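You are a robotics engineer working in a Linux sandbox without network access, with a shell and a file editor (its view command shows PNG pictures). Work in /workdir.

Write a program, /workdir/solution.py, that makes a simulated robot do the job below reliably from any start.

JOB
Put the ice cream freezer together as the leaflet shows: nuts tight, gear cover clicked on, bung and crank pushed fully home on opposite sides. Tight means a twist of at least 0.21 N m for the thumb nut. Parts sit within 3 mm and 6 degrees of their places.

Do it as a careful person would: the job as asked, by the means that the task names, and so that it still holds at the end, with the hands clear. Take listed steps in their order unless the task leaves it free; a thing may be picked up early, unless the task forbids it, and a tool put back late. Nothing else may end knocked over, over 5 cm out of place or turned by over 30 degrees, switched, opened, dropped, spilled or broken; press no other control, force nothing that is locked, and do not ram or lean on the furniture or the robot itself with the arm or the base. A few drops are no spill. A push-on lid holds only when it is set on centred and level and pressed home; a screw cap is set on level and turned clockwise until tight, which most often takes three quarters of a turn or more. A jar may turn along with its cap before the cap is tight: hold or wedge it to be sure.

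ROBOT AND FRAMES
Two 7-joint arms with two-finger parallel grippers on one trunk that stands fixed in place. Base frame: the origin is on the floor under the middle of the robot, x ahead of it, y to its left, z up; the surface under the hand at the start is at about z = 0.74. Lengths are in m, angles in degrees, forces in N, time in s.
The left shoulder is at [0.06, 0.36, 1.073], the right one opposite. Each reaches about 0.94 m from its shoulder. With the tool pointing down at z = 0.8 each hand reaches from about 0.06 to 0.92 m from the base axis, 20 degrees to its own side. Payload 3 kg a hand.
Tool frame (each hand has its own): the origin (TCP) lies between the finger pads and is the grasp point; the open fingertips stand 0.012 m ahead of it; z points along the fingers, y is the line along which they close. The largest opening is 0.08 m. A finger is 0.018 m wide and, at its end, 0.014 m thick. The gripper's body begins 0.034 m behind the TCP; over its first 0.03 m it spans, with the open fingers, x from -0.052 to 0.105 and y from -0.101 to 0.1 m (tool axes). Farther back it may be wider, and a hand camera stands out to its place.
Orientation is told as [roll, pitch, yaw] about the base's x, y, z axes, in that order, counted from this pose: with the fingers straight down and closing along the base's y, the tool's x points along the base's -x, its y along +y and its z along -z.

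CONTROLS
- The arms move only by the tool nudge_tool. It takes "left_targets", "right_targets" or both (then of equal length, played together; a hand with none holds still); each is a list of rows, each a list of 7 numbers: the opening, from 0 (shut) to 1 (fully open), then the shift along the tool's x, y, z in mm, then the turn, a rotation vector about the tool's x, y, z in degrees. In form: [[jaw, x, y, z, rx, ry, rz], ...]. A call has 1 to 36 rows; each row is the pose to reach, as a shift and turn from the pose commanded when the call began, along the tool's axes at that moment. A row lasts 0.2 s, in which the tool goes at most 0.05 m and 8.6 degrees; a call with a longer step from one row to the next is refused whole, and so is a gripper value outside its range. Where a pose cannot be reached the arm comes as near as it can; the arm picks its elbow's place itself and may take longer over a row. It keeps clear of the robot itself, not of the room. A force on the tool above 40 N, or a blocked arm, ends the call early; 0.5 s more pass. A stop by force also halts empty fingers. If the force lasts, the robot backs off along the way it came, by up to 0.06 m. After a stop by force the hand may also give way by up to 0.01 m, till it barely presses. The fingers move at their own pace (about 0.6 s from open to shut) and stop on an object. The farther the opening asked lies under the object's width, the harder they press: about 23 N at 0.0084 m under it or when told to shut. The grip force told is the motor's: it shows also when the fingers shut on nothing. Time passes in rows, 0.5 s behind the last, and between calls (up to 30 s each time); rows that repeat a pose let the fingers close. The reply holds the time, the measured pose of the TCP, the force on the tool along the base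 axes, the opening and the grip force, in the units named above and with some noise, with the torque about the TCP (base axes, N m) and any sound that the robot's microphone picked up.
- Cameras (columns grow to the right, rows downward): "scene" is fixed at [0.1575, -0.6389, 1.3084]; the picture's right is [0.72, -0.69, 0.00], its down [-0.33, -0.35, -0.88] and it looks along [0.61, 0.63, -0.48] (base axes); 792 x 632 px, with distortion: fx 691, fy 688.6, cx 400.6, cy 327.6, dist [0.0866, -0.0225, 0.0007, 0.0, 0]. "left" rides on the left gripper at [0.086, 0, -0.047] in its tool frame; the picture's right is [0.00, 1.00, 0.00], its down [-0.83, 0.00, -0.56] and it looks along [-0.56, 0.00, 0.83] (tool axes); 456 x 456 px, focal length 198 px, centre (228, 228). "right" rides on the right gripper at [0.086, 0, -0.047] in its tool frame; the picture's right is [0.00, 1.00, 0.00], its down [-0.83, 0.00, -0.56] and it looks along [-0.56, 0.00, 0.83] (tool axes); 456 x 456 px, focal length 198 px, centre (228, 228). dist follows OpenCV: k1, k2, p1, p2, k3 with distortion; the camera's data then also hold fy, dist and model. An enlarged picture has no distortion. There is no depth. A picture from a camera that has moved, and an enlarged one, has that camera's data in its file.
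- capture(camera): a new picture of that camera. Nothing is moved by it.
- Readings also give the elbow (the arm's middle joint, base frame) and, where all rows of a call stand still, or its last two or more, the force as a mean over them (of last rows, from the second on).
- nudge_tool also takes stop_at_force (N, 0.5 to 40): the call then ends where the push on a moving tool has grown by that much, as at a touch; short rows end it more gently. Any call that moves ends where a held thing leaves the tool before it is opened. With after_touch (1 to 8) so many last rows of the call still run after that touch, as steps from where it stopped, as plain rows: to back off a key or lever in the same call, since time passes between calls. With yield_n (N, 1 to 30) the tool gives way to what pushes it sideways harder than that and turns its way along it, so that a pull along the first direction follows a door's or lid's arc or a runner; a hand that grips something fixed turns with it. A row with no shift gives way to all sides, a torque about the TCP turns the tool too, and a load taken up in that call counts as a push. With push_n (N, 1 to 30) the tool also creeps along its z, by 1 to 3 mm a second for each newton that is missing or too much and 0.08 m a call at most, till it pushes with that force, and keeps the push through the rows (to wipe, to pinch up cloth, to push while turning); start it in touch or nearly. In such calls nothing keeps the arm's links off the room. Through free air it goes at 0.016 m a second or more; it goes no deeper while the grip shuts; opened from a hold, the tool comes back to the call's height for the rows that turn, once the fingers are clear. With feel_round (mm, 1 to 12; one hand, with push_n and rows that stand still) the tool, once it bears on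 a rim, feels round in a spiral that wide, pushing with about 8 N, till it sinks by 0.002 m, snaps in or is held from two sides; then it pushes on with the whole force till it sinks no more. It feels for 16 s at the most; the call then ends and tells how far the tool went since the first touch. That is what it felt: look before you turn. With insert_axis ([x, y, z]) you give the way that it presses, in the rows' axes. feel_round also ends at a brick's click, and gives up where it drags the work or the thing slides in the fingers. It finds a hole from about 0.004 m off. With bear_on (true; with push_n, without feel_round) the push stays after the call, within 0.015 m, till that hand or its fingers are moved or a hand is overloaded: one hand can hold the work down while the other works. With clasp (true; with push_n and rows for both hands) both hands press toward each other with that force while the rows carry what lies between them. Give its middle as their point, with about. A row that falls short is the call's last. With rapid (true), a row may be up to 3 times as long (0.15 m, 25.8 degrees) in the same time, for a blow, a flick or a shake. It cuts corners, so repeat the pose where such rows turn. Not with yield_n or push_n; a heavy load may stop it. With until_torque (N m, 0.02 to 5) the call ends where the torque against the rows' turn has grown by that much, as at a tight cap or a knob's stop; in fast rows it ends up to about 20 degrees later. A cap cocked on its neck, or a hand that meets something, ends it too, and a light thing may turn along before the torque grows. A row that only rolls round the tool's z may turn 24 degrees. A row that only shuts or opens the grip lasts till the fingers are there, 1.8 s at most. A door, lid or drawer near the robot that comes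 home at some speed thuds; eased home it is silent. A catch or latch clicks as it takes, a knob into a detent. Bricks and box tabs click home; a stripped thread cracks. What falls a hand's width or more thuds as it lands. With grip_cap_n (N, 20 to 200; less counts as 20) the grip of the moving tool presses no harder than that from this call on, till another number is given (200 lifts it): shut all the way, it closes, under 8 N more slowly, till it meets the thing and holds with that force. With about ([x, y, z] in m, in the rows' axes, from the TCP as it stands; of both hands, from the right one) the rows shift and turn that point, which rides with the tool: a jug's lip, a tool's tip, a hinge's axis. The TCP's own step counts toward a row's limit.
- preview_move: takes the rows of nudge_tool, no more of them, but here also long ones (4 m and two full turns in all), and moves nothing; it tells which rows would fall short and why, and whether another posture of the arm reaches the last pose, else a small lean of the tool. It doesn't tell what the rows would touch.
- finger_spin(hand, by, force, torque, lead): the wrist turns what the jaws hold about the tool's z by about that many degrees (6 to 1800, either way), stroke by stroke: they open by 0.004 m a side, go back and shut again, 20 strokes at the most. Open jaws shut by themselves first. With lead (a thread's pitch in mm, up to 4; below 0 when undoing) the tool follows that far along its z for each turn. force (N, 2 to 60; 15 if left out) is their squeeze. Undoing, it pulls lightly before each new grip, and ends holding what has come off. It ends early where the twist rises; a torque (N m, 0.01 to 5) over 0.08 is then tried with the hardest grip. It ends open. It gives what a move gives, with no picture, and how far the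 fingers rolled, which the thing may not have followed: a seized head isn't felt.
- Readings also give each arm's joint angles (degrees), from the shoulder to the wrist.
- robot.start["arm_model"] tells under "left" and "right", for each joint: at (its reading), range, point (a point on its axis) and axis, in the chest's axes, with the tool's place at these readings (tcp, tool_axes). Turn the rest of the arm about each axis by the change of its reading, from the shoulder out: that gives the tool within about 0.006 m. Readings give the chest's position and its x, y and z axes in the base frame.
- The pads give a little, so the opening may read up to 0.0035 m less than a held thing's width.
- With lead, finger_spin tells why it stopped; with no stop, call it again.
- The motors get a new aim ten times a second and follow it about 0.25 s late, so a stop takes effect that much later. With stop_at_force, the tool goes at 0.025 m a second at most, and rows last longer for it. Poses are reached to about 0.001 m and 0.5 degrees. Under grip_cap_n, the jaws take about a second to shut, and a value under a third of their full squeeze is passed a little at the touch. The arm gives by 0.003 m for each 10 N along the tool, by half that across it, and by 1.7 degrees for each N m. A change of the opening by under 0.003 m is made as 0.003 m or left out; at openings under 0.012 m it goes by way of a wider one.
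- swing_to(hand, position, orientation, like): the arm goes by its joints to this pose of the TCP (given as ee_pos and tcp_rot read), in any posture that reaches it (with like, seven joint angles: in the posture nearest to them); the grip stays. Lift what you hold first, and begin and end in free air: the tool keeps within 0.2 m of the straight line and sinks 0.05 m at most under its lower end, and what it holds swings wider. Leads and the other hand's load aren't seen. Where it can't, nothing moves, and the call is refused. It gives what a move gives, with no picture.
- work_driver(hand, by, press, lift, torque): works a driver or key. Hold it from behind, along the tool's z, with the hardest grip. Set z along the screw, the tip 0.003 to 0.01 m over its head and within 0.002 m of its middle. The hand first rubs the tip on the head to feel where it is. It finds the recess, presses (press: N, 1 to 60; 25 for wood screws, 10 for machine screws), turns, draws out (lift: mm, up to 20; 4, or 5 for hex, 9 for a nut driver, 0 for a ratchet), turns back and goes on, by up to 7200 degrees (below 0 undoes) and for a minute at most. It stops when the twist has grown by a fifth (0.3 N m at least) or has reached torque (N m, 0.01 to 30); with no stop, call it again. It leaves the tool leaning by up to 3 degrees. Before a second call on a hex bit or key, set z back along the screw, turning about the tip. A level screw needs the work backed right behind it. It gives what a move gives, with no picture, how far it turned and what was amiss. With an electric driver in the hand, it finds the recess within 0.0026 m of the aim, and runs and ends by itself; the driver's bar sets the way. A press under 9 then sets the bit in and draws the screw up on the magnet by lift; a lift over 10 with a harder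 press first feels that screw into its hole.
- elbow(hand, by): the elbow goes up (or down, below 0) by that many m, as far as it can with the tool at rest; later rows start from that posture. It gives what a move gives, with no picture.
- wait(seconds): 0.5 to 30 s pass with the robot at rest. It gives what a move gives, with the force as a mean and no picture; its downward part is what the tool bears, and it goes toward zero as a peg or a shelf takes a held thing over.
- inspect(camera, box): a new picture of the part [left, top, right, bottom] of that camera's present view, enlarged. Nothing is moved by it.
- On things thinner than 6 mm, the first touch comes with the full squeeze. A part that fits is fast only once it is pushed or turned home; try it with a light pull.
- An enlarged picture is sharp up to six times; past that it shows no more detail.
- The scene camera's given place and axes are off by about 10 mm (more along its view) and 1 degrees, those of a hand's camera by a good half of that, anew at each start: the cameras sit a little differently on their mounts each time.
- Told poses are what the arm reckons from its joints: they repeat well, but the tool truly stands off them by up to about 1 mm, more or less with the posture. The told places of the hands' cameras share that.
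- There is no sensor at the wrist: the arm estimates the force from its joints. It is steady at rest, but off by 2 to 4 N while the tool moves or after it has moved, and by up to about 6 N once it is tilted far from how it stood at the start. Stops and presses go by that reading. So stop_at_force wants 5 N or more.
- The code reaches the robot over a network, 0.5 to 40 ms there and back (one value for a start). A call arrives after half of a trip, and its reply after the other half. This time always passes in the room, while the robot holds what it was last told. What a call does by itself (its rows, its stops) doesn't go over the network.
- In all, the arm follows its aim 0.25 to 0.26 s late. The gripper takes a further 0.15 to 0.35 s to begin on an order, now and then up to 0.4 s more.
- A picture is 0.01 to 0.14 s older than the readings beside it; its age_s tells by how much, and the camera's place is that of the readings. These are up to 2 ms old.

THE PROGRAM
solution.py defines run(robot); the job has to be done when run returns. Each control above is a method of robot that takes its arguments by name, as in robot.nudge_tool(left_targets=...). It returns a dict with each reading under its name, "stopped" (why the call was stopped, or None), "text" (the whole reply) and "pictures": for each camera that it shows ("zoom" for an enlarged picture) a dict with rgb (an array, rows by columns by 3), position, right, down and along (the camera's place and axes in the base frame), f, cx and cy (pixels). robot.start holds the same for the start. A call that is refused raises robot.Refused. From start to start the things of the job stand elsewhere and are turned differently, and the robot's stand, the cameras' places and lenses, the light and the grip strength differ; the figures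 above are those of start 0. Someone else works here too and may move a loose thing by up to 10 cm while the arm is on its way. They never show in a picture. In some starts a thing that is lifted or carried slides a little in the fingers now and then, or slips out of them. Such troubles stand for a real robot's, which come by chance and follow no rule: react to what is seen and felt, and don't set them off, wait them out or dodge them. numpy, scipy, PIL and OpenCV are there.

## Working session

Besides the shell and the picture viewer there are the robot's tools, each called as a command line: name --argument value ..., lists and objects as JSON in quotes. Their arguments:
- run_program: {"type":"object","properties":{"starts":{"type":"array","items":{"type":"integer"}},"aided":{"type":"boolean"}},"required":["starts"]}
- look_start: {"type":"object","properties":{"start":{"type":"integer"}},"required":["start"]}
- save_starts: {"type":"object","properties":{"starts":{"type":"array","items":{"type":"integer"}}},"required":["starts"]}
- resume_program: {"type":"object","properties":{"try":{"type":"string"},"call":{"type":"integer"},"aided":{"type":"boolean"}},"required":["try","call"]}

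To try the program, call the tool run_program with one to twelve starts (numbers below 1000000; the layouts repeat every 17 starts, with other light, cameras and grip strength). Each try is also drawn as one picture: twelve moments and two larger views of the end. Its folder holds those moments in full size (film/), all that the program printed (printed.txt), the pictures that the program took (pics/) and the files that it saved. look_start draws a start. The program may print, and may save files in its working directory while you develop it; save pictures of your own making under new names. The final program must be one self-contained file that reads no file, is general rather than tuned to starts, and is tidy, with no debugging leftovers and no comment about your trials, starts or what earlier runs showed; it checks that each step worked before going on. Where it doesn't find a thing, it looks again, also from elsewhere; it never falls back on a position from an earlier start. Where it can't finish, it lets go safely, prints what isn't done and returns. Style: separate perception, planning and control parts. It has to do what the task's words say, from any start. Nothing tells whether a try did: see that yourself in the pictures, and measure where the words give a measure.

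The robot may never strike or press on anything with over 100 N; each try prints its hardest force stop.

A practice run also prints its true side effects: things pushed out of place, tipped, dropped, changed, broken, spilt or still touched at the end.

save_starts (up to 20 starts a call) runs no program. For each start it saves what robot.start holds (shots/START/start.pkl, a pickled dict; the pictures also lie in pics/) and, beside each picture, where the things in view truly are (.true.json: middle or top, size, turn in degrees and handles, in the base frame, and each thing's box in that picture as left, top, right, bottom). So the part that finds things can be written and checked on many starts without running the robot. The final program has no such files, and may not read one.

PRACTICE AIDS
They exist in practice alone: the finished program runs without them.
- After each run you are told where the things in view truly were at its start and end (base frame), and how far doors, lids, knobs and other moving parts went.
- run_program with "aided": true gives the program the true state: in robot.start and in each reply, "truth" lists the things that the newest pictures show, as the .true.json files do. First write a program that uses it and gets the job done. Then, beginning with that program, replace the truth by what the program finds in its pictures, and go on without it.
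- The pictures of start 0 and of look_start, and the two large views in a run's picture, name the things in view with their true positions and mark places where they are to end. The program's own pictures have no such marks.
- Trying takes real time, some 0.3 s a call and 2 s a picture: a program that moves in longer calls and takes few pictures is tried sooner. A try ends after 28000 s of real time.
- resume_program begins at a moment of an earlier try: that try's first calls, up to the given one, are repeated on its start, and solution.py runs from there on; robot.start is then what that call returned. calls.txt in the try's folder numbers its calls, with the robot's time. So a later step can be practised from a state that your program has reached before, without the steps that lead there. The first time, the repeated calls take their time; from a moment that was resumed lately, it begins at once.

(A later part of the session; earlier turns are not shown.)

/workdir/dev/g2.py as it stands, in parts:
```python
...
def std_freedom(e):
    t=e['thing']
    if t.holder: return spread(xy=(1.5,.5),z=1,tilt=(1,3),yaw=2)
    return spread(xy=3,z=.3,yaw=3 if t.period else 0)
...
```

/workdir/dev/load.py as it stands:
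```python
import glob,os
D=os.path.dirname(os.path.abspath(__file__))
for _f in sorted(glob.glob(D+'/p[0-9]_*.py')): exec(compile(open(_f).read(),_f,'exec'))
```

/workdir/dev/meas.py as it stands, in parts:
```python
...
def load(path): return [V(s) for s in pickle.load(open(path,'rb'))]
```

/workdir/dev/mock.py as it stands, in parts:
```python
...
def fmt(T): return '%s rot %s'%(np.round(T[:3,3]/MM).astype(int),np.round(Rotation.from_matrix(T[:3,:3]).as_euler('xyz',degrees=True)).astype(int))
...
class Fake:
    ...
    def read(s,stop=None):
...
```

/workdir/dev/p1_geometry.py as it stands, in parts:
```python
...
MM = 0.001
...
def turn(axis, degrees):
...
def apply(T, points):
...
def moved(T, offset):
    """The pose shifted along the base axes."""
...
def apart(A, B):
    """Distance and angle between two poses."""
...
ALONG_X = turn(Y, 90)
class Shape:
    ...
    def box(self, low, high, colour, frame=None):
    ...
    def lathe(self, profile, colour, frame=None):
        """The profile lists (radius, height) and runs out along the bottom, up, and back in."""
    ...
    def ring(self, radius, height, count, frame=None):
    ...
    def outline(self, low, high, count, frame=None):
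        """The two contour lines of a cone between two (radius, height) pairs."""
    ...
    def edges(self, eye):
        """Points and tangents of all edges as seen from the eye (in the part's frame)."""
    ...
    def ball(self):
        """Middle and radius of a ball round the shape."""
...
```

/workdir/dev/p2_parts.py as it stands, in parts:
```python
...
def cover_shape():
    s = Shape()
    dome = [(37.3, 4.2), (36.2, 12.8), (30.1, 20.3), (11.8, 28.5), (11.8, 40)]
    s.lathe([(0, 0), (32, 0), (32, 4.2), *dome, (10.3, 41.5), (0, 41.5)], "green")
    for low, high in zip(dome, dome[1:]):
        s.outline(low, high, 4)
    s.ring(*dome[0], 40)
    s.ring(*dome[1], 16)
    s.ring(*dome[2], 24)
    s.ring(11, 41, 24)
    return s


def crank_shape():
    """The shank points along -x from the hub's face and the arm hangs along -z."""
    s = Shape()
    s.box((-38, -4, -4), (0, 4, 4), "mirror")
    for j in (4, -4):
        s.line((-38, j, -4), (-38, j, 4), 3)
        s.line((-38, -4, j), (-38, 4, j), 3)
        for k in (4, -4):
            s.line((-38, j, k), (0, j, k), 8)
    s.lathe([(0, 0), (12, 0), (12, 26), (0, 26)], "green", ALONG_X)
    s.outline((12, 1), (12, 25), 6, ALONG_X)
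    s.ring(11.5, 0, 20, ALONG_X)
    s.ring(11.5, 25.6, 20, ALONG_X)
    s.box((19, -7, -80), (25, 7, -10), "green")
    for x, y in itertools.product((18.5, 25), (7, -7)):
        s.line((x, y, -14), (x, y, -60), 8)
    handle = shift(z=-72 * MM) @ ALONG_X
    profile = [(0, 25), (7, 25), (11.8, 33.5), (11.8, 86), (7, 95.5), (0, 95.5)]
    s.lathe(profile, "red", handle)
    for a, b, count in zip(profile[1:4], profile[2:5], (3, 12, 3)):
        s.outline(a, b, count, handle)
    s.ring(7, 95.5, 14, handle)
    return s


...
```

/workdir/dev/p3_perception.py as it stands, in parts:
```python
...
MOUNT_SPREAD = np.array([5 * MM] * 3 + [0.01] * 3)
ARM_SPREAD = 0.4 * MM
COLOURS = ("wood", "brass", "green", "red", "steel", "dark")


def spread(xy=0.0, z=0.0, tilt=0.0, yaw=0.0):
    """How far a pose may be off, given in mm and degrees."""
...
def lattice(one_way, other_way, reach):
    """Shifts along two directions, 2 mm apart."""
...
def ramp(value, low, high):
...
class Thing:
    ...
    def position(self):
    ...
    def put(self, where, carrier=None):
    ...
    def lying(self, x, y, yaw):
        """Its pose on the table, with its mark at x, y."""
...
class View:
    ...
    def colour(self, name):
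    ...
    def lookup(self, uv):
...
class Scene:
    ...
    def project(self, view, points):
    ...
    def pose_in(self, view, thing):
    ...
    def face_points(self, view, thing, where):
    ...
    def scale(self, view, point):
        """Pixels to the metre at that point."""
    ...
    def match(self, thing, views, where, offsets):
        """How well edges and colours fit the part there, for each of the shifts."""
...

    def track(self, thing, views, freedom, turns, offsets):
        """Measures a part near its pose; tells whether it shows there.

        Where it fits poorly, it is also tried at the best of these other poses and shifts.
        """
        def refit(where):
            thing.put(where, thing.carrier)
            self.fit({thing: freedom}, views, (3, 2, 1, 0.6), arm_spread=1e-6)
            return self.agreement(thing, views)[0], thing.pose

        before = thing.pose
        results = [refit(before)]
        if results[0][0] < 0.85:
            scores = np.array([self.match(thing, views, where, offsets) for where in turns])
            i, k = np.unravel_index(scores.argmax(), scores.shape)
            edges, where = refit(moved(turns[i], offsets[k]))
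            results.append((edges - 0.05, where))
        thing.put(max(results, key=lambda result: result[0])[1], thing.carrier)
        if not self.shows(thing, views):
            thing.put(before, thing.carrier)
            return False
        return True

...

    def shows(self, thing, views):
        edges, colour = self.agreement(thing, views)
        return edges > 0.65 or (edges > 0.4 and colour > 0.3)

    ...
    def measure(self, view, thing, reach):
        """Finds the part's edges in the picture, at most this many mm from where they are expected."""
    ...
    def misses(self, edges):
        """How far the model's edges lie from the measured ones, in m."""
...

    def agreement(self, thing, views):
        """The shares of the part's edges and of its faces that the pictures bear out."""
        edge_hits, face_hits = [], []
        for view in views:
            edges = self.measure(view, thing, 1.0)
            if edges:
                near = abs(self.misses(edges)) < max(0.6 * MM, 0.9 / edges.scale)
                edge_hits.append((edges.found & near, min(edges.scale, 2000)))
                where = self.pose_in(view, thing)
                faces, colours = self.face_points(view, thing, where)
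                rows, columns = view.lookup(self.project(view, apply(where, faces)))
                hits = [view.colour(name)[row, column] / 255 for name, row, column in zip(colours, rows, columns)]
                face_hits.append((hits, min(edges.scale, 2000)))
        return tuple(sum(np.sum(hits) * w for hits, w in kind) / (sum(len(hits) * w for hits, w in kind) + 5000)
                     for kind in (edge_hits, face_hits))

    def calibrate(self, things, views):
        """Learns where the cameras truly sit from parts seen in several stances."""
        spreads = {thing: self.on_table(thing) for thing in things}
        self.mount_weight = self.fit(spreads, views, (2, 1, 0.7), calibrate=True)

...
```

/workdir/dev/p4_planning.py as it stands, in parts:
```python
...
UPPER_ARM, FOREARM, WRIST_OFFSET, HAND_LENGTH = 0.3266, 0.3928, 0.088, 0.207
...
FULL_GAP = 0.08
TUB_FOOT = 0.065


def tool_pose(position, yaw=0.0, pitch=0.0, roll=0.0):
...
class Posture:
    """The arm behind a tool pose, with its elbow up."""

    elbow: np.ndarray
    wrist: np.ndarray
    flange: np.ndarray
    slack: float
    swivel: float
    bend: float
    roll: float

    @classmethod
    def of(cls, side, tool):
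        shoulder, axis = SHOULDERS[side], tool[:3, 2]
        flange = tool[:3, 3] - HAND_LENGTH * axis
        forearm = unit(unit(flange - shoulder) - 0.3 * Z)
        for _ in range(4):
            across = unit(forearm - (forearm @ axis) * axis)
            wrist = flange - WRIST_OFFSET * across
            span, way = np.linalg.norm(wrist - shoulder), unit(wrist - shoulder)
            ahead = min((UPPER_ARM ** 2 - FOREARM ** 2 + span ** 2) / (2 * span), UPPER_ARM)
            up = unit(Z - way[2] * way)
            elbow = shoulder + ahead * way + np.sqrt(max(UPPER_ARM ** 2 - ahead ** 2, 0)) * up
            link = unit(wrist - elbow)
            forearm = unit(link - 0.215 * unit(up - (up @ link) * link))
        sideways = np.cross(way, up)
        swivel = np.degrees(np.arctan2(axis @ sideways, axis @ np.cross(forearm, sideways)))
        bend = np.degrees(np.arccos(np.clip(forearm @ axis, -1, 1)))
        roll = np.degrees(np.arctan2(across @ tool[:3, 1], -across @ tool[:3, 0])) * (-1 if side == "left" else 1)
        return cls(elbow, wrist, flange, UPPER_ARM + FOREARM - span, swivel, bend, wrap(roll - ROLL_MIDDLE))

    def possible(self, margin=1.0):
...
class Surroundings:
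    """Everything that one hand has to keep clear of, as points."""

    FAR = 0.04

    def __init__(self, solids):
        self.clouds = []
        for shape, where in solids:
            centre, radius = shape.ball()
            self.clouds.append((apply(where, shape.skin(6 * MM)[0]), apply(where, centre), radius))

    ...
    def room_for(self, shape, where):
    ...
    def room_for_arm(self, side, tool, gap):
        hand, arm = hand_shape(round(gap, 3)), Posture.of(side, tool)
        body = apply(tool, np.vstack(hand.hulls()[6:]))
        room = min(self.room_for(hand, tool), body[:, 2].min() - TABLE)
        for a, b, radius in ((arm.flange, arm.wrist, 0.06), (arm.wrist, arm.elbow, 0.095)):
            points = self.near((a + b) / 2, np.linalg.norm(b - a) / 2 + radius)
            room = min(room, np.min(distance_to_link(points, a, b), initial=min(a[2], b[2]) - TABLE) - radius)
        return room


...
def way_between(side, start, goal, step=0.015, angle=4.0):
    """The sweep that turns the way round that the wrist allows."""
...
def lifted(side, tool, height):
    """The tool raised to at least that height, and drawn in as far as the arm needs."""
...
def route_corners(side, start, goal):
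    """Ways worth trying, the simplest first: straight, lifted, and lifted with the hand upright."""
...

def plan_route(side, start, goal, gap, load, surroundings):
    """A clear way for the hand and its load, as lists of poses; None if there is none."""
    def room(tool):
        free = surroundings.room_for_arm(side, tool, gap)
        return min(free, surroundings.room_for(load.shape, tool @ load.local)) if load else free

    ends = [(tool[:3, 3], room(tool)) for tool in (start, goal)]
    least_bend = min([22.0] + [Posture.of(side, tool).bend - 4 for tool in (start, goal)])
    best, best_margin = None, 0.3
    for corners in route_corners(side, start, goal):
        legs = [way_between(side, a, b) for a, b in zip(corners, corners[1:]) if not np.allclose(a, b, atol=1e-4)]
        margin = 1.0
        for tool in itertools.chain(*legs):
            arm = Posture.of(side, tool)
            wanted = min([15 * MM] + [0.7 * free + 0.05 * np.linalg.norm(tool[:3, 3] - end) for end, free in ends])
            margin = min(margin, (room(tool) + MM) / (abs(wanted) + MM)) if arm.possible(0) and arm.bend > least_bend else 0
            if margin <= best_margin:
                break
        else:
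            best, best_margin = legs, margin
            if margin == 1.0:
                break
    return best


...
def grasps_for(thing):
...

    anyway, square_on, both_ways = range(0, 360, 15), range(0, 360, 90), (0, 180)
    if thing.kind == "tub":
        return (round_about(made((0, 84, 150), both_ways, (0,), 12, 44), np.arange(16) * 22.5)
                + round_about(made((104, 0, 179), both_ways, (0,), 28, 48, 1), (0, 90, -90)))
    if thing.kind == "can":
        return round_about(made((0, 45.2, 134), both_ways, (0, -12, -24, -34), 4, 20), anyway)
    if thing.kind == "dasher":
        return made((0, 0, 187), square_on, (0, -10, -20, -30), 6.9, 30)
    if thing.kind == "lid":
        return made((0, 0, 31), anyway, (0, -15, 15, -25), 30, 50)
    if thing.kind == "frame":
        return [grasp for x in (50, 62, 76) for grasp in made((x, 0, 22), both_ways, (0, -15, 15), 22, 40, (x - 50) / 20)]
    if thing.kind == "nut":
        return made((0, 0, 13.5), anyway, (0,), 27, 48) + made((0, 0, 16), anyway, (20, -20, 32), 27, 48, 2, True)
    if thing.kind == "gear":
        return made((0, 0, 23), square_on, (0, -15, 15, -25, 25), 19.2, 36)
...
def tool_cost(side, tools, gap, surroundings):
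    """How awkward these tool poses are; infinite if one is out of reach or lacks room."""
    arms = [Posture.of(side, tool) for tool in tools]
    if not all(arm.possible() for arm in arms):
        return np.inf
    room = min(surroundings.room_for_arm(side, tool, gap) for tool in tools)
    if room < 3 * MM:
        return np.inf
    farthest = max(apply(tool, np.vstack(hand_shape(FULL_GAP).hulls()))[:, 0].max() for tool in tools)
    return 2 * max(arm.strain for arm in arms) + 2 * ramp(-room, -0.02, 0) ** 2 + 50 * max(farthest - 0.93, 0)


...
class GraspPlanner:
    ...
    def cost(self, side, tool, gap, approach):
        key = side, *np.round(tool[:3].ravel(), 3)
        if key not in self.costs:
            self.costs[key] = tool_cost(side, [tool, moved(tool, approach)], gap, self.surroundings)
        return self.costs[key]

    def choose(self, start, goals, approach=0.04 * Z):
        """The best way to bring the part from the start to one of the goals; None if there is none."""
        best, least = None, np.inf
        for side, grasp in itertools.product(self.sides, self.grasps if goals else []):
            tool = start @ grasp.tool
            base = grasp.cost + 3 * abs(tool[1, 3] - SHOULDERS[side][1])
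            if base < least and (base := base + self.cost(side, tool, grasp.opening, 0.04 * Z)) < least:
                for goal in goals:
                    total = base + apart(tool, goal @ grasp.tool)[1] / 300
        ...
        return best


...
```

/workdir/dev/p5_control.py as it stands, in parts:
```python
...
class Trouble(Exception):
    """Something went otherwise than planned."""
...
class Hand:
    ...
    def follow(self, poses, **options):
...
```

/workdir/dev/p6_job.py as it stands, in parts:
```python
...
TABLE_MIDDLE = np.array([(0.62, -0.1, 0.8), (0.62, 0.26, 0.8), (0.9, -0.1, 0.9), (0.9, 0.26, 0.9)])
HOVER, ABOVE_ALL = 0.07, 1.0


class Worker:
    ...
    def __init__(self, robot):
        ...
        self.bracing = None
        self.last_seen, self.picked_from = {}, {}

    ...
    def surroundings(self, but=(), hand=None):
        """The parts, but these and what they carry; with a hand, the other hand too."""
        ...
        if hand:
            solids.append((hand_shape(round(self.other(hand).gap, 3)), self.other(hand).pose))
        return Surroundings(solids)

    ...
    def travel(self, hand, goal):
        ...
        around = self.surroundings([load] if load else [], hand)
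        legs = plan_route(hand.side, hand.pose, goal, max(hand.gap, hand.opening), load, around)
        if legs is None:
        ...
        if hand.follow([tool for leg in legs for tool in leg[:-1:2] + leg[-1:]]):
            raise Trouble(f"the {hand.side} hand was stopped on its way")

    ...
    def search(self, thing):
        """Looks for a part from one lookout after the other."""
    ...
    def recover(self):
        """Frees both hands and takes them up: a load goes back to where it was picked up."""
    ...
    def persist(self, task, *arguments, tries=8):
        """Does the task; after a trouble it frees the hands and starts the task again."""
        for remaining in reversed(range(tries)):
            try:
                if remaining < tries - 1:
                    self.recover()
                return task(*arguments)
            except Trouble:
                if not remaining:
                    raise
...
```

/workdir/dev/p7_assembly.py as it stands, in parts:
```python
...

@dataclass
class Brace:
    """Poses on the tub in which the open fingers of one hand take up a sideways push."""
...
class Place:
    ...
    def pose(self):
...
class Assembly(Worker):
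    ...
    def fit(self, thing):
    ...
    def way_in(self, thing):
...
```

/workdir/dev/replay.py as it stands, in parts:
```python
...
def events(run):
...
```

View /tmp/a.png

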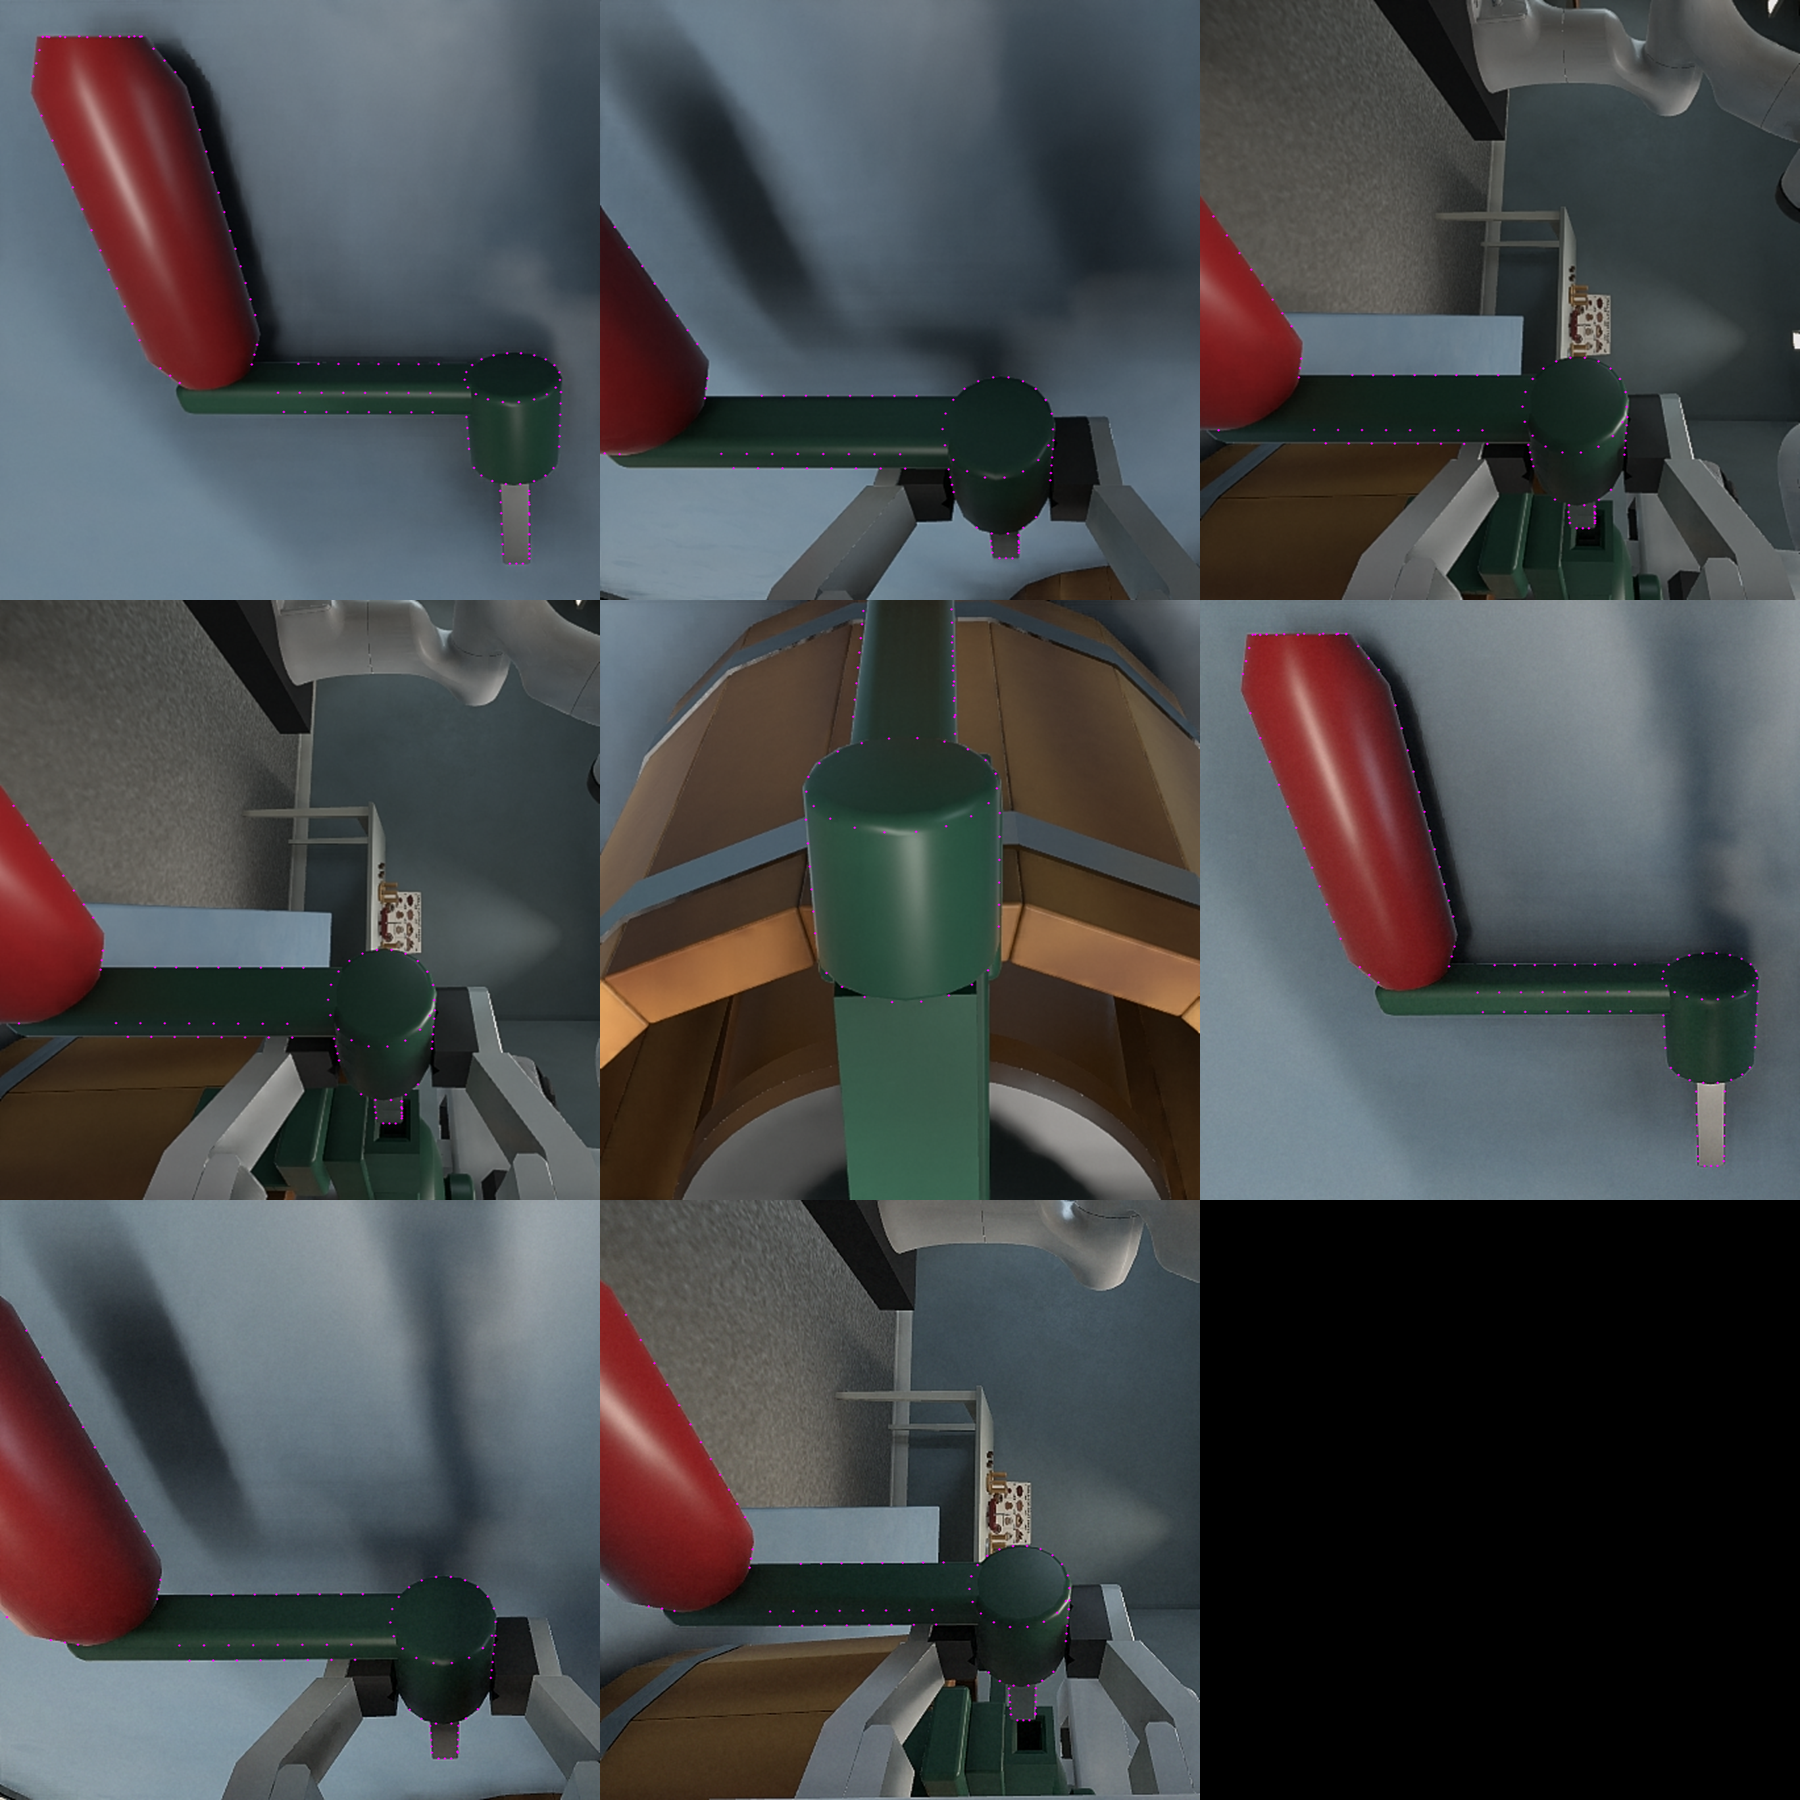

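```bash
cd /workdir/dev; mkdir -p old/v31 && cp p*.py harness.py mock.py old/v31/; cat > ed.py <<'E'
def sub(f,a,b,n=1):
    s=open(f).read(); assert s.count(a)==n,(f,s.count(a),a[:60]); open(f,'w').write(s.replace(a,b))
def between(f,a,b,new):
    s=open(f).read(); assert s.count(a)==1,(f,s.count(a),a); i=s.index(a); j=s.index(b,i+len(a)) if b else len(s); open(f,'w').write(s[:i]+new+s[j:])
P1,P2,P3,P4,P5,P6,P7=sorted(__import__('glob').glob('p[1-7]_*.py'))
E
python3 - <<'E'
from ed import *
between(P2,"    dome = [(37.3","    return s",'''    dome = [(37.1, 3.5), (36.4, 13.5), (30.3, 19.9), (12, 28.9), (12.1, 40)]
    s.lathe([(0, 0), (32, 0), (32, 3.5), *dome, (10.3, 41.5), (0, 41.5)], "green")
    for low, high, count in zip(dome, dome[1:], (40, 12, 32, 20)):
        s.outline(low, high, 4)
        s.ring(*low, count)
    s.ring(10.7, 41, 16)
''')
sub(P2,"s.ring(11.5, 0, 20, ALONG_X)","s.ring(11.7, 0.8, 20, ALONG_X)")
sub(P2,"s.ring(11.5, 25.6, 20, ALONG_X)","s.ring(11.7, 25.7, 20, ALONG_X)")
sub(P2,"s.box((19, -7, -80), (25, 7, -10)","s.box((19.6, -6.8, -80), (25.1, 6.8, -10)")
sub(P2,"itertools.product((18.5, 25), (7, -7))","itertools.product((19.6, 25.1), (6.8, -6.8))")
sub(P2,"[(0, 25), (7, 25), (11.8, 33.5), (11.8, 86), (7, 95.5), (0, 95.5)]","[(0, 25), (7, 25), (12, 35), (12, 87.5), (7.3, 95.1), (0, 95.1)]")
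sub(P2,"s.ring(7, 95.5, 14, handle)","s.ring(7.3, 95.1, 14, handle)")

between(P3,"    def track(self, thing","    def shows(",'''    def track(self, thing, views, freedom, turns=(), offsets=np.zeros((1, 3))):
        """Measures a part near its pose; tells whether it shows there.

        Where it fits poorly, the best of these other poses and shifts take over if they fit clearly better.
        """
        def refit(where):
            thing.put(where, thing.carrier)
            self.fit({thing: freedom}, views, (3, 2, 1, 0.6), arm_spread=1e-6)
            hits, count = self.edge_hits(thing, views)
            return hits - CHANCE * count, hits > 0.85 * count > 0, thing.pose

        before = thing.pose
        support, sure, best = refit(before)
        if turns and not sure:
            support = 1.12 * max(support, 0) + 3
            scores = np.array([self.match(thing, views, where, offsets) for where in turns])
            for i in np.argsort(-scores.max(1))[:3]:
                other, sure, where = refit(moved(turns[i], offsets[scores[i].argmax()]))
                if other > support:
                    support, best = other, where
        thing.put(best, thing.carrier)
        if not self.shows(thing, views):
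            thing.put(before, thing.carrier)
            return False
        return True

    def track_tub(self, views):
        tub = self["tub"]
        tub.put(tub.lying(*tub.position[:2], tub.yaw))
        turns = [tub.pose @ turn(Z, angle) for angle in range(-9, 10, 3)]
        return self.track(tub, views, spread(xy=3, z=1, tilt=0.3, yaw=2), turns, lattice(X, Y, 24 * MM))

    def track_load(self, thing, views):
        """Measures how a part sits between the fingers, where it may have slid or swung."""
        tool = thing.carrier.pose
        turns = [tool @ turn(Y, angle) @ thing.local for angle in range(-30, 31, 6)]
        freedom = spread(xy=(1.5, 0.5), z=1.0, tilt=(1.0, 3.0), yaw=2.0)
        return self.track(thing, views, freedom, turns, lattice(tool[:3, 0], tool[:3, 2], 12 * MM))

    def track_fitted(self, thing, views, way=None):
        """Measures a part on the tub: across its seat and, if its way in is given, along that."""
        freedom = spread(xy=1.5, z=0.3, yaw=4 if thing.period else 0)
        turns = [thing.pose @ turn(Z, angle) for angle in (range(-42, 45, 6) if 0 < thing.period < 360 else [0])]
        if way is None:
            return self.track(thing, views, freedom, turns[1:])
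        freedom[:3] += 2 * MM * abs(way)
        return self.track(thing, views, freedom, turns, np.outer(np.arange(-30, 3) * MM, way))

''')
between(P3,"    def agreement(self","    def calibrate(",'''    def edge_hits(self, thing, views):
        """How many points of the part's edges the pictures bear out, and how many show; far ones count less."""
        hits = count = 0.0
        for view in views:
            if edges := self.measure(view, thing, 1.0):
                near = abs(self.misses(edges)) < max(0.6 * MM, 0.9 / edges.scale)
                weight = min(edges.scale / 2000, 1)
                hits, count = hits + weight * (edges.found & near).sum(), count + weight * len(near)
        return hits, count

    def face_hits(self, thing, views):
        """The same for the colours of its faces."""
        hits = count = 0.0
        for view in views:
            where = self.pose_in(view, thing)
            faces, colours = self.face_points(view, thing, where)
            rows, columns = view.lookup(self.project(view, apply(where, faces)))
            weight = min(self.scale(view, apply(where, thing.shape.ball()[0])) / 2000, 1)
            hits += weight * sum(view.colour(name)[row, column] / 255 for name, row, column in zip(colours, rows, columns))
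            count += weight * len(faces)
        return hits, count

    def agreement(self, thing, views):
        """The shares of the part's edges and of its faces that the pictures bear out."""
        return tuple(hits / (count + 2.5) for hits, count in (self.edge_hits(thing, views), self.face_hits(thing, views)))

''')
sub(P3,'ARM_SPREAD = 0.4 * MM\n','ARM_SPREAD = 0.4 * MM\nCHANCE = 0.3\n')

sub(P4,'''    elbow: np.ndarray
    wrist: np.ndarray
    flange: np.ndarray
''','''    links: list
''')
sub(P4,'''"""The arm behind a tool pose, with its elbow up."""''','''"""The arm behind a tool pose, with its elbow up. Each link is two ends and a radius."""''')
sub(P4,'''        roll = np.degrees(np.arctan2(across @ tool[:3, 1], -across @ tool[:3, 0])) * (-1 if side == "left" else 1)
        return cls(elbow, wrist, flange, UPPER_ARM''','''        mirror = -1 if side == "left" else 1
        roll = mirror * np.degrees(np.arctan2(across @ tool[:3, 1], -across @ tool[:3, 0]))
        inward = mirror * np.cross(across, axis)
        links = [(flange, wrist, 0.06), (wrist, wrist - FOREARM * forearm, 0.065),
                 (wrist + 0.08 * inward, wrist - 0.3 * forearm + 0.06 * inward, 0.07)]
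        return cls(links, UPPER_ARM''')
sub(P4,"in ((arm.flange, arm.wrist, 0.06), (arm.wrist, arm.elbow, 0.095)):","in arm.links:")
sub(P4,'''    """Everything that one hand has to keep clear of, as points."""''','''    """Everything that one hand has to keep clear of, as points, and the tool poses that led to trouble."""''')
sub(P4,'''    def __init__(self, solids):
        self.clouds = []''','''    def __init__(self, solids, shunned=()):
        self.clouds, self.shunned = [], shunned''')
between(P4,"def plan_route(","@dataclass\nclass Grasp",'''class Router:
    """Finds a clear way for a hand and its load."""

    def __init__(self, side, start, goal, gap, load, surroundings):
        self.side, self.start, self.goal = side, start, goal
        self.gap, self.load, self.surroundings = gap, load, surroundings
        self.ends = [(tool[:3, 3], self.room(tool)) for tool in (start, goal)]
        self.least_bend = min([22.0] + [Posture.of(side, tool).bend - 4 for tool in (start, goal)])

    def room(self, tool):
        free = self.surroundings.room_for_arm(self.side, tool, self.gap)
        return min(free, self.surroundings.room_for(self.load.shape, tool @ self.load.local)) if self.load else free

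    def legs(self, corners):
        return [way_between(self.side, a, b) for a, b in zip(corners, corners[1:]) if not np.allclose(a, b, atol=1e-4)]

    def margin(self, tool):
        """The share of the wanted room that is left at this pose."""
        arm = Posture.of(self.side, tool)
        if not arm.possible(0) or arm.bend < self.least_bend:
            return 0.0
        wanted = min([15 * MM] + [free - 0.3 * abs(free) + 0.05 * np.linalg.norm(tool[:3, 3] - end) for end, free in self.ends])
        return min(1 + (self.room(tool) - wanted) / (abs(wanted) + MM), 1.0)

    def best(self, ways):
        """The first of the ways with all the wanted room, else the one with the most."""
        best, best_margin = None, 0.3
        for corners in ways:
            least = 1.0
            for tool in itertools.chain(*self.legs(corners)):
                if (least := min(least, self.margin(tool))) <= best_margin:
                    break
            else:
                best, best_margin = corners, least
                if least == 1.0:
                    break
        return best

    def step_aside(self, tool):
        """A pose near the tool from which the way up is clear."""
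        asides = [moved(tool, reach * turn(Z, angle)[:3, 0] + 0.02 * Z) for reach in (0.03, 0.07) for angle in range(0, 360, 45)]
        way = self.best([tool, aside, lifted(self.side, aside, ABOVE_ALL)] for aside in [tool] + asides)
        return way[1] if way else tool

    def ways(self):
        yield from route_corners(self.side, self.start, self.goal)
        for corners in route_corners(self.side, self.step_aside(self.start), self.step_aside(self.goal)):
            yield [self.start, *corners, self.goal]

    def plan(self):
        """The poses along the way; None if there is no way."""
        corners = self.best(self.ways())
        return corners and [tool for leg in self.legs(corners) for tool in leg[:-1:2] + leg[-1:]]


''')
sub(P4,"TUB_FOOT = 0.065\n","TUB_FOOT = 0.065\nHOVER, ABOVE_ALL = 0.07, 1.0\n")
sub(P6,"HOVER, ABOVE_ALL = 0.07, 1.0\n","")
sub(P4,'''    return 2 * max(arm.strain for arm in arms) + 2 * ramp(-room, -0.02, 0) ** 2 + 50 * max(farthest - 0.93, 0)''',
'''    troubles = sum(distance < 0.09 and angle < 25 for distance, angle in (apart(tools[0], tool) for tool in surroundings.shunned))
    return 2 * max(arm.strain for arm in arms) + 2 * ramp(-room, -0.02, 0) ** 2 + 50 * max(farthest - 0.93, 0) + 2 * troubles''')
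sub(P4,"tool_cost(side, [tool, moved(tool, approach)], gap","tool_cost(side, [moved(tool, share * approach) for share in (0, 1, 0.5)], gap")
sub(P4,"self.cost(side, tool, grasp.opening, 0.04 * Z)","self.cost(side, tool, grasp.opening, HOVER * Z)")
sub(P4,"square_on, (0, -10, -20, -30), 6.9","square_on, (0, -10, -18, -25, -32, -40), 6.9")
between(P6,"        legs = plan_route(","            raise Trouble(f\"the {hand.side} hand was",'''        poses = Router(hand.side, hand.pose, goal, max(hand.gap, hand.opening), load, around).plan()
        if poses is None:
            raise Trouble(f"no clear way for the {hand.side} hand")
        if hand.follow(poses):
''')
sub(P6,"        return Surroundings(solids)","        return Surroundings(solids, self.shunned)")
sub(P6,"        self.last_seen, self.picked_from = {}, {}","        self.last_seen, self.picked_from, self.shunned = {}, {}, []")
sub(P6,'''        for remaining in reversed(range(tries)):
            try:
                if remaining < tries - 1:
                    self.recover()
                return task(*arguments)
            except Trouble:
''','''        self.shunned = []
        for remaining in reversed(range(tries)):
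            try:
                if remaining < tries - 1:
                    self.recover()
                return task(*arguments)
            except Trouble:
                self.shunned += [hand.pose for hand in self.hands.values()]
''')
E
cat > g5.py <<'E'
# re-run the tracker on logged events
exec(open('g2.py').read())
for run in sys.argv[2:]:
  for e in events(run):
    t,sc=e['thing'],e['sc']
    if not re.search(sys.argv[1],t.name) or e['old'][0] is None: continue
    new=(t.local,t.carrier); vs=e['views'](); t0=time.time()
    if e['old'][1] is not t.carrier: pass
    else: t.local,t.carrier=e['old']
    if t.name=='tub': r=sc.track_tub(vs)
    elif t.holder: r=sc.track_load(t,vs)
    elif t.carrier is e['job'].tub: r=sc.track_fitted(t,vs,e['job'].way_in(t) if t.name in('cover','crank','bung') else None)
    else: t.local,t.carrier=new; continue
    d=apart(new[0],t.local); a=sc.agreement(t,vs)
    if d[0]>.001 or d[1]>1.5 or r!=e['ok'] or len(sys.argv[1])>1: print(run[-7:],e['v'],t.name,t.holder,'was',e['agree'],e['ok'],'now',np.round(a,2),r,fmt(t.local),'diff %.1f %.1f'%(d[0]/MM,d[1]),'%.1fs'%(time.time()-t0),flush=True)
    t.local,t.carrier=new
E
export OMP_NUM_THREADS=1; python3 g5.py 'crank|cover' 031_start37 031_start38 031_start39 > /tmp/o1 & python3 g5.py tub 031_start38 | awk '$(NF-2)>0.8 || $(NF-1)>1' ; wait; cat /tmp/o1
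```

```text
start38 11 tub None was [0.87, 0.86] True now [0.04 0.34] False [770.5 112.6 740. ] rot [  0.    0.  -81.6] diff 66.0 14.2 0.2s
start38 28 tub None was [0.69, 0.79] True now [0.15 0.41] False [719.6  68.1 740. ] rot [  0.    0.  -67.9] diff 49.5 66.6 0.4s
start38 93 tub None was [0.51, 0.83] True now [0.6  0.62] True [680.6  48.9 739.7] rot [  -0.2    0.2 -140.5] diff 1.4 3.6 0.7s
start38 172 tub None was [0.64, 0.59] True now [0.66 0.47] True [682.3  46.2 740. ] rot [   0.1   -0.  -140.5] diff 1.6 0.6 0.6s
start37 137 cover right was [0.8, 0.9] True now [0.91 0.9 ] True [ 7.9  1.  40.6] rot [-179.5  -12.4  179.7] diff 0.0 0.6 0.1s
start37 138 cover right was [0.8, 0.98] True now [0.86 0.97] True [ 8.2  0.6 40.7] rot [-179.5  -12.8  179.8] diff 0.2 0.3 0.1s
start37 146 cover None was [0.76, 0.95] True now [0.86 0.97] True [  0.1   0.2 195. ] rot [  0.3  -0.  134.8] diff 1.7 0.0 0.1s
start37 150 crank right was [0.8, 0.91] True now [0.93 0.93] True [-8.2 -0.6  3.2] rot [-90.5   0.3  -0.1] diff 0.7 0.4 0.1s
start37 151 crank right was [0.76, 0.81] True now [0.82 0.87] True [-8.3 -0.6  2.5] rot [-90.4   0.2  -0.2] diff 0.4 0.4 0.6s
start37 157 crank right was [0.76, 0.81] True now [0.82 0.88] True [-8.4 -0.4  2.5] rot [-90.4   0.3  -0.2] diff 0.3 0.4 0.6s
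start37 165 crank None was [0.91, 0.75] True now [0.37 0.44] False [121.7  -0.5 199.5] rot [ 0.2 -0.1 -0.3] diff 15.5 0.1 0.2s
start38 150 cover right was [0.86, 0.83] True now [0.88 0.81] True [21.9 -0.4 34.5] rot [179.7 -32.  179.8] diff 0.2 0.7 0.1s
start38 151 cover right was [0.86, 0.89] True now [0.85 0.89] True [21.8 -0.1 34.9] rot [179.7 -32.2 179.8] diff 0.2 0.8 0.1s
start38 159 cover None was [0.82, 0.96] True now [0.87 0.97] True [ -1.   -0.9 194.4] rot [ -0.2  -0.  135.5] diff 0.6 0.0 0.1s
start38 163 crank right was [0.83, 0.9] True now [0.93 0.91] True [-8.8 -0.7  3.5] rot [-90.    0.3   0.1] diff 0.1 0.3 0.1s
start38 164 crank right was [0.69, 0.84] True now [0.8  0.86] True [-8.8 -1.1  2.8] rot [-90.1   0.   -0.4] diff 0.2 0.5 0.5s
start38 170 crank right was [0.77, 0.83] True now [0.83 0.86] True [-8.6 -0.9  2.5] rot [-90.1   0.1  -0.4] diff 7.7 19.3 0.5s
start38 179 crank None was [0.4, 0.42] False now [0.43 0.42] True [106.7   1.3 199.8] rot [-0.4 -0.4  0.2] diff 0.3 1.5 0.2s
start39 172 cover right was [0.77, 0.9] True now [0.87 0.9 ] True [ 8.8 -0.8 39.6] rot [ 170.9   -9.1 -134.7] diff 0.1 0.7 0.1s
start39 173 cover right was [0.78, 0.95] True now [0.84 0.97] True [ 8.9 -0.7 39.8] rot [ 171.5   -8.3 -135. ] diff 0.5 0.6 0.1s
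start39 181 cover None was [0.7, 0.87] True now [0.82 0.85] True [ -0.3  -0.6 195.3] rot [ -0.1   0.3 134.7] diff 2.1 0.1 0.2s
start39 185 cover None was [0.68, 0.87] True now [0.79 0.87] True [ -0.4  -0.6 195.3] rot [ -0.1   0.3 134.7] diff 2.2 0.1 0.2s
start39 189 cover None was [0.7, 0.89] True now [0.77 0.85] True [ -0.2  -0.9 195.3] rot [ -0.1   0.3 134.7] diff 2.4 0.1 0.2s
start39 193 cover None was [0.71, 0.87] True now [0.79 0.88] True [ -0.3  -0.5 195.2] rot [ -0.1   0.3 134.7] diff 2.5 0.1 0.2s
start39 197 cover None was [0.71, 0.87] True now [0.8  0.85] True [ -0.3  -1.5 195.3] rot [ -0.1   0.3 134.7] diff 2.3 0.1 0.2s
start39 201 cover None was [0.74, 0.89] True now [0.8  0.85] True [ -0.3  -0.2 195.2] rot [ -0.1   0.3 134.7] diff 2.2 0.1 0.2s
start39 205 cover None was [0.7, 0.88] True now [0.8  0.88] True [ -0.2  -0.2 195.3] rot [ -0.1   0.3 134.7] diff 2.5 0.1 0.2s
start39 209 cover None was [0.69, 0.88] True now [0.76 0.88] True [ -0.1  -0.2 195.4] rot [ -0.1   0.3 134.7] diff 3.4 0.1 0.2s
```

```bash
cd /workdir/dev; python3 - <<'E'
import re,glob,collections,numpy as np
S=collections.defaultdict(list)
for f in glob.glob('../runs/031*/log.txt')+glob.glob('../runs/02[2-9]*/log.txt')+glob.glob('../runs/030*/log.txt'):
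    for l in open(f):
        if m:=re.match(r'#  agree (.*?) \[(.*?)\] (NO)? ?(\w*) \[.* v(\d+)',l):
            e,c=map(float,m[2].split()); S[m[1].split()[-1],{'left':'hand','right':'hand'}.get(m[4],m[4])].append((e,c,f[8:-8][:3]+f[-10:-8]+'v'+m[5]))
for k in sorted(S):
    a=sorted(S[k]); print(k,len(a),'med %.2f'%np.median([x[0] for x in a]),' '.join('%.2f/%.2f@%s'%x for x in a if .3<x[0]<.66)[:330])
E
```

```text
('block', '') 4 med 0.77 
('bung', '') 7 med 0.95 
('bung', 'hand') 13 med 0.93 
('bung', 'tub') 6 med 0.72 0.32/0.63@03142v25
('can', '') 7 med 0.94 
('can', 'hand') 8 med 0.96 
('can', 'held') 2 med 0.97 
('can', 'tub') 8 med 0.89 
('cover', '') 8 med 0.85 0.31/0.72@028t1v59
('cover', 'hand') 11 med 0.80 
('cover', 'tub') 12 med 0.71 
('crank', '') 3 med 0.89 
('crank', 'hand') 9 med 0.78 
('crank', 'tub') 9 med 0.23 0.32/0.42@03138v183 0.40/0.42@03138v179
('dasher', '') 2 med 0.91 
('dasher', 'block') 4 med 0.92 
('dasher', 'hand') 8 med 0.89 
('dasher', 'held') 2 med 0.86 
('dasher', 'tub') 20 med 0.84 0.35/0.00@03138v143 0.42/0.00@03139v165 0.48/0.00@03137v130
('frame', '') 7 med 0.88 
('frame', 'hand') 12 med 0.91 0.58/0.78@03142v74
('frame', 'held') 3 med 0.90 
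('frame', 'tub') 15 med 0.84 0.63/0.65@03138v174
('gear', '') 7 med 0.94 
('gear', 'hand') 12 med 0.95 
('gear', 'held') 1 med 0.26 
('gear', 'tub') 4 med 0.85 
('lid', '') 10 med 0.94 
('lid', 'hand') 8 med 0.93 
('lid', 'held') 4 med 0.94 
('lid', 'tub') 4 med 0.93 
('nut', '') 55 med 0.96 0.43/0.97@023t1v31 0.53/0.66@027t1v25
('nut', 'hand') 33 med 0.96 
('nut', 'held') 9 med 0.96 
('nut', 'tub') 35 med 0.96 0.35/0.78@03139v98 0.49/0.96@03142v104
('stud', 'tub') 16 med 0.94 
('tub', '') 196 med 0.82 0.48/0.77@027t1v17 0.51/0.83@03138v93 0.57/0.76@03142v102 0.61/0.89@03142v36 0.64/0.59@03138v172 0.64/0.79@029t1v21 0.65/0.77@029t1v17 0.65/0.81@029t1v19
```

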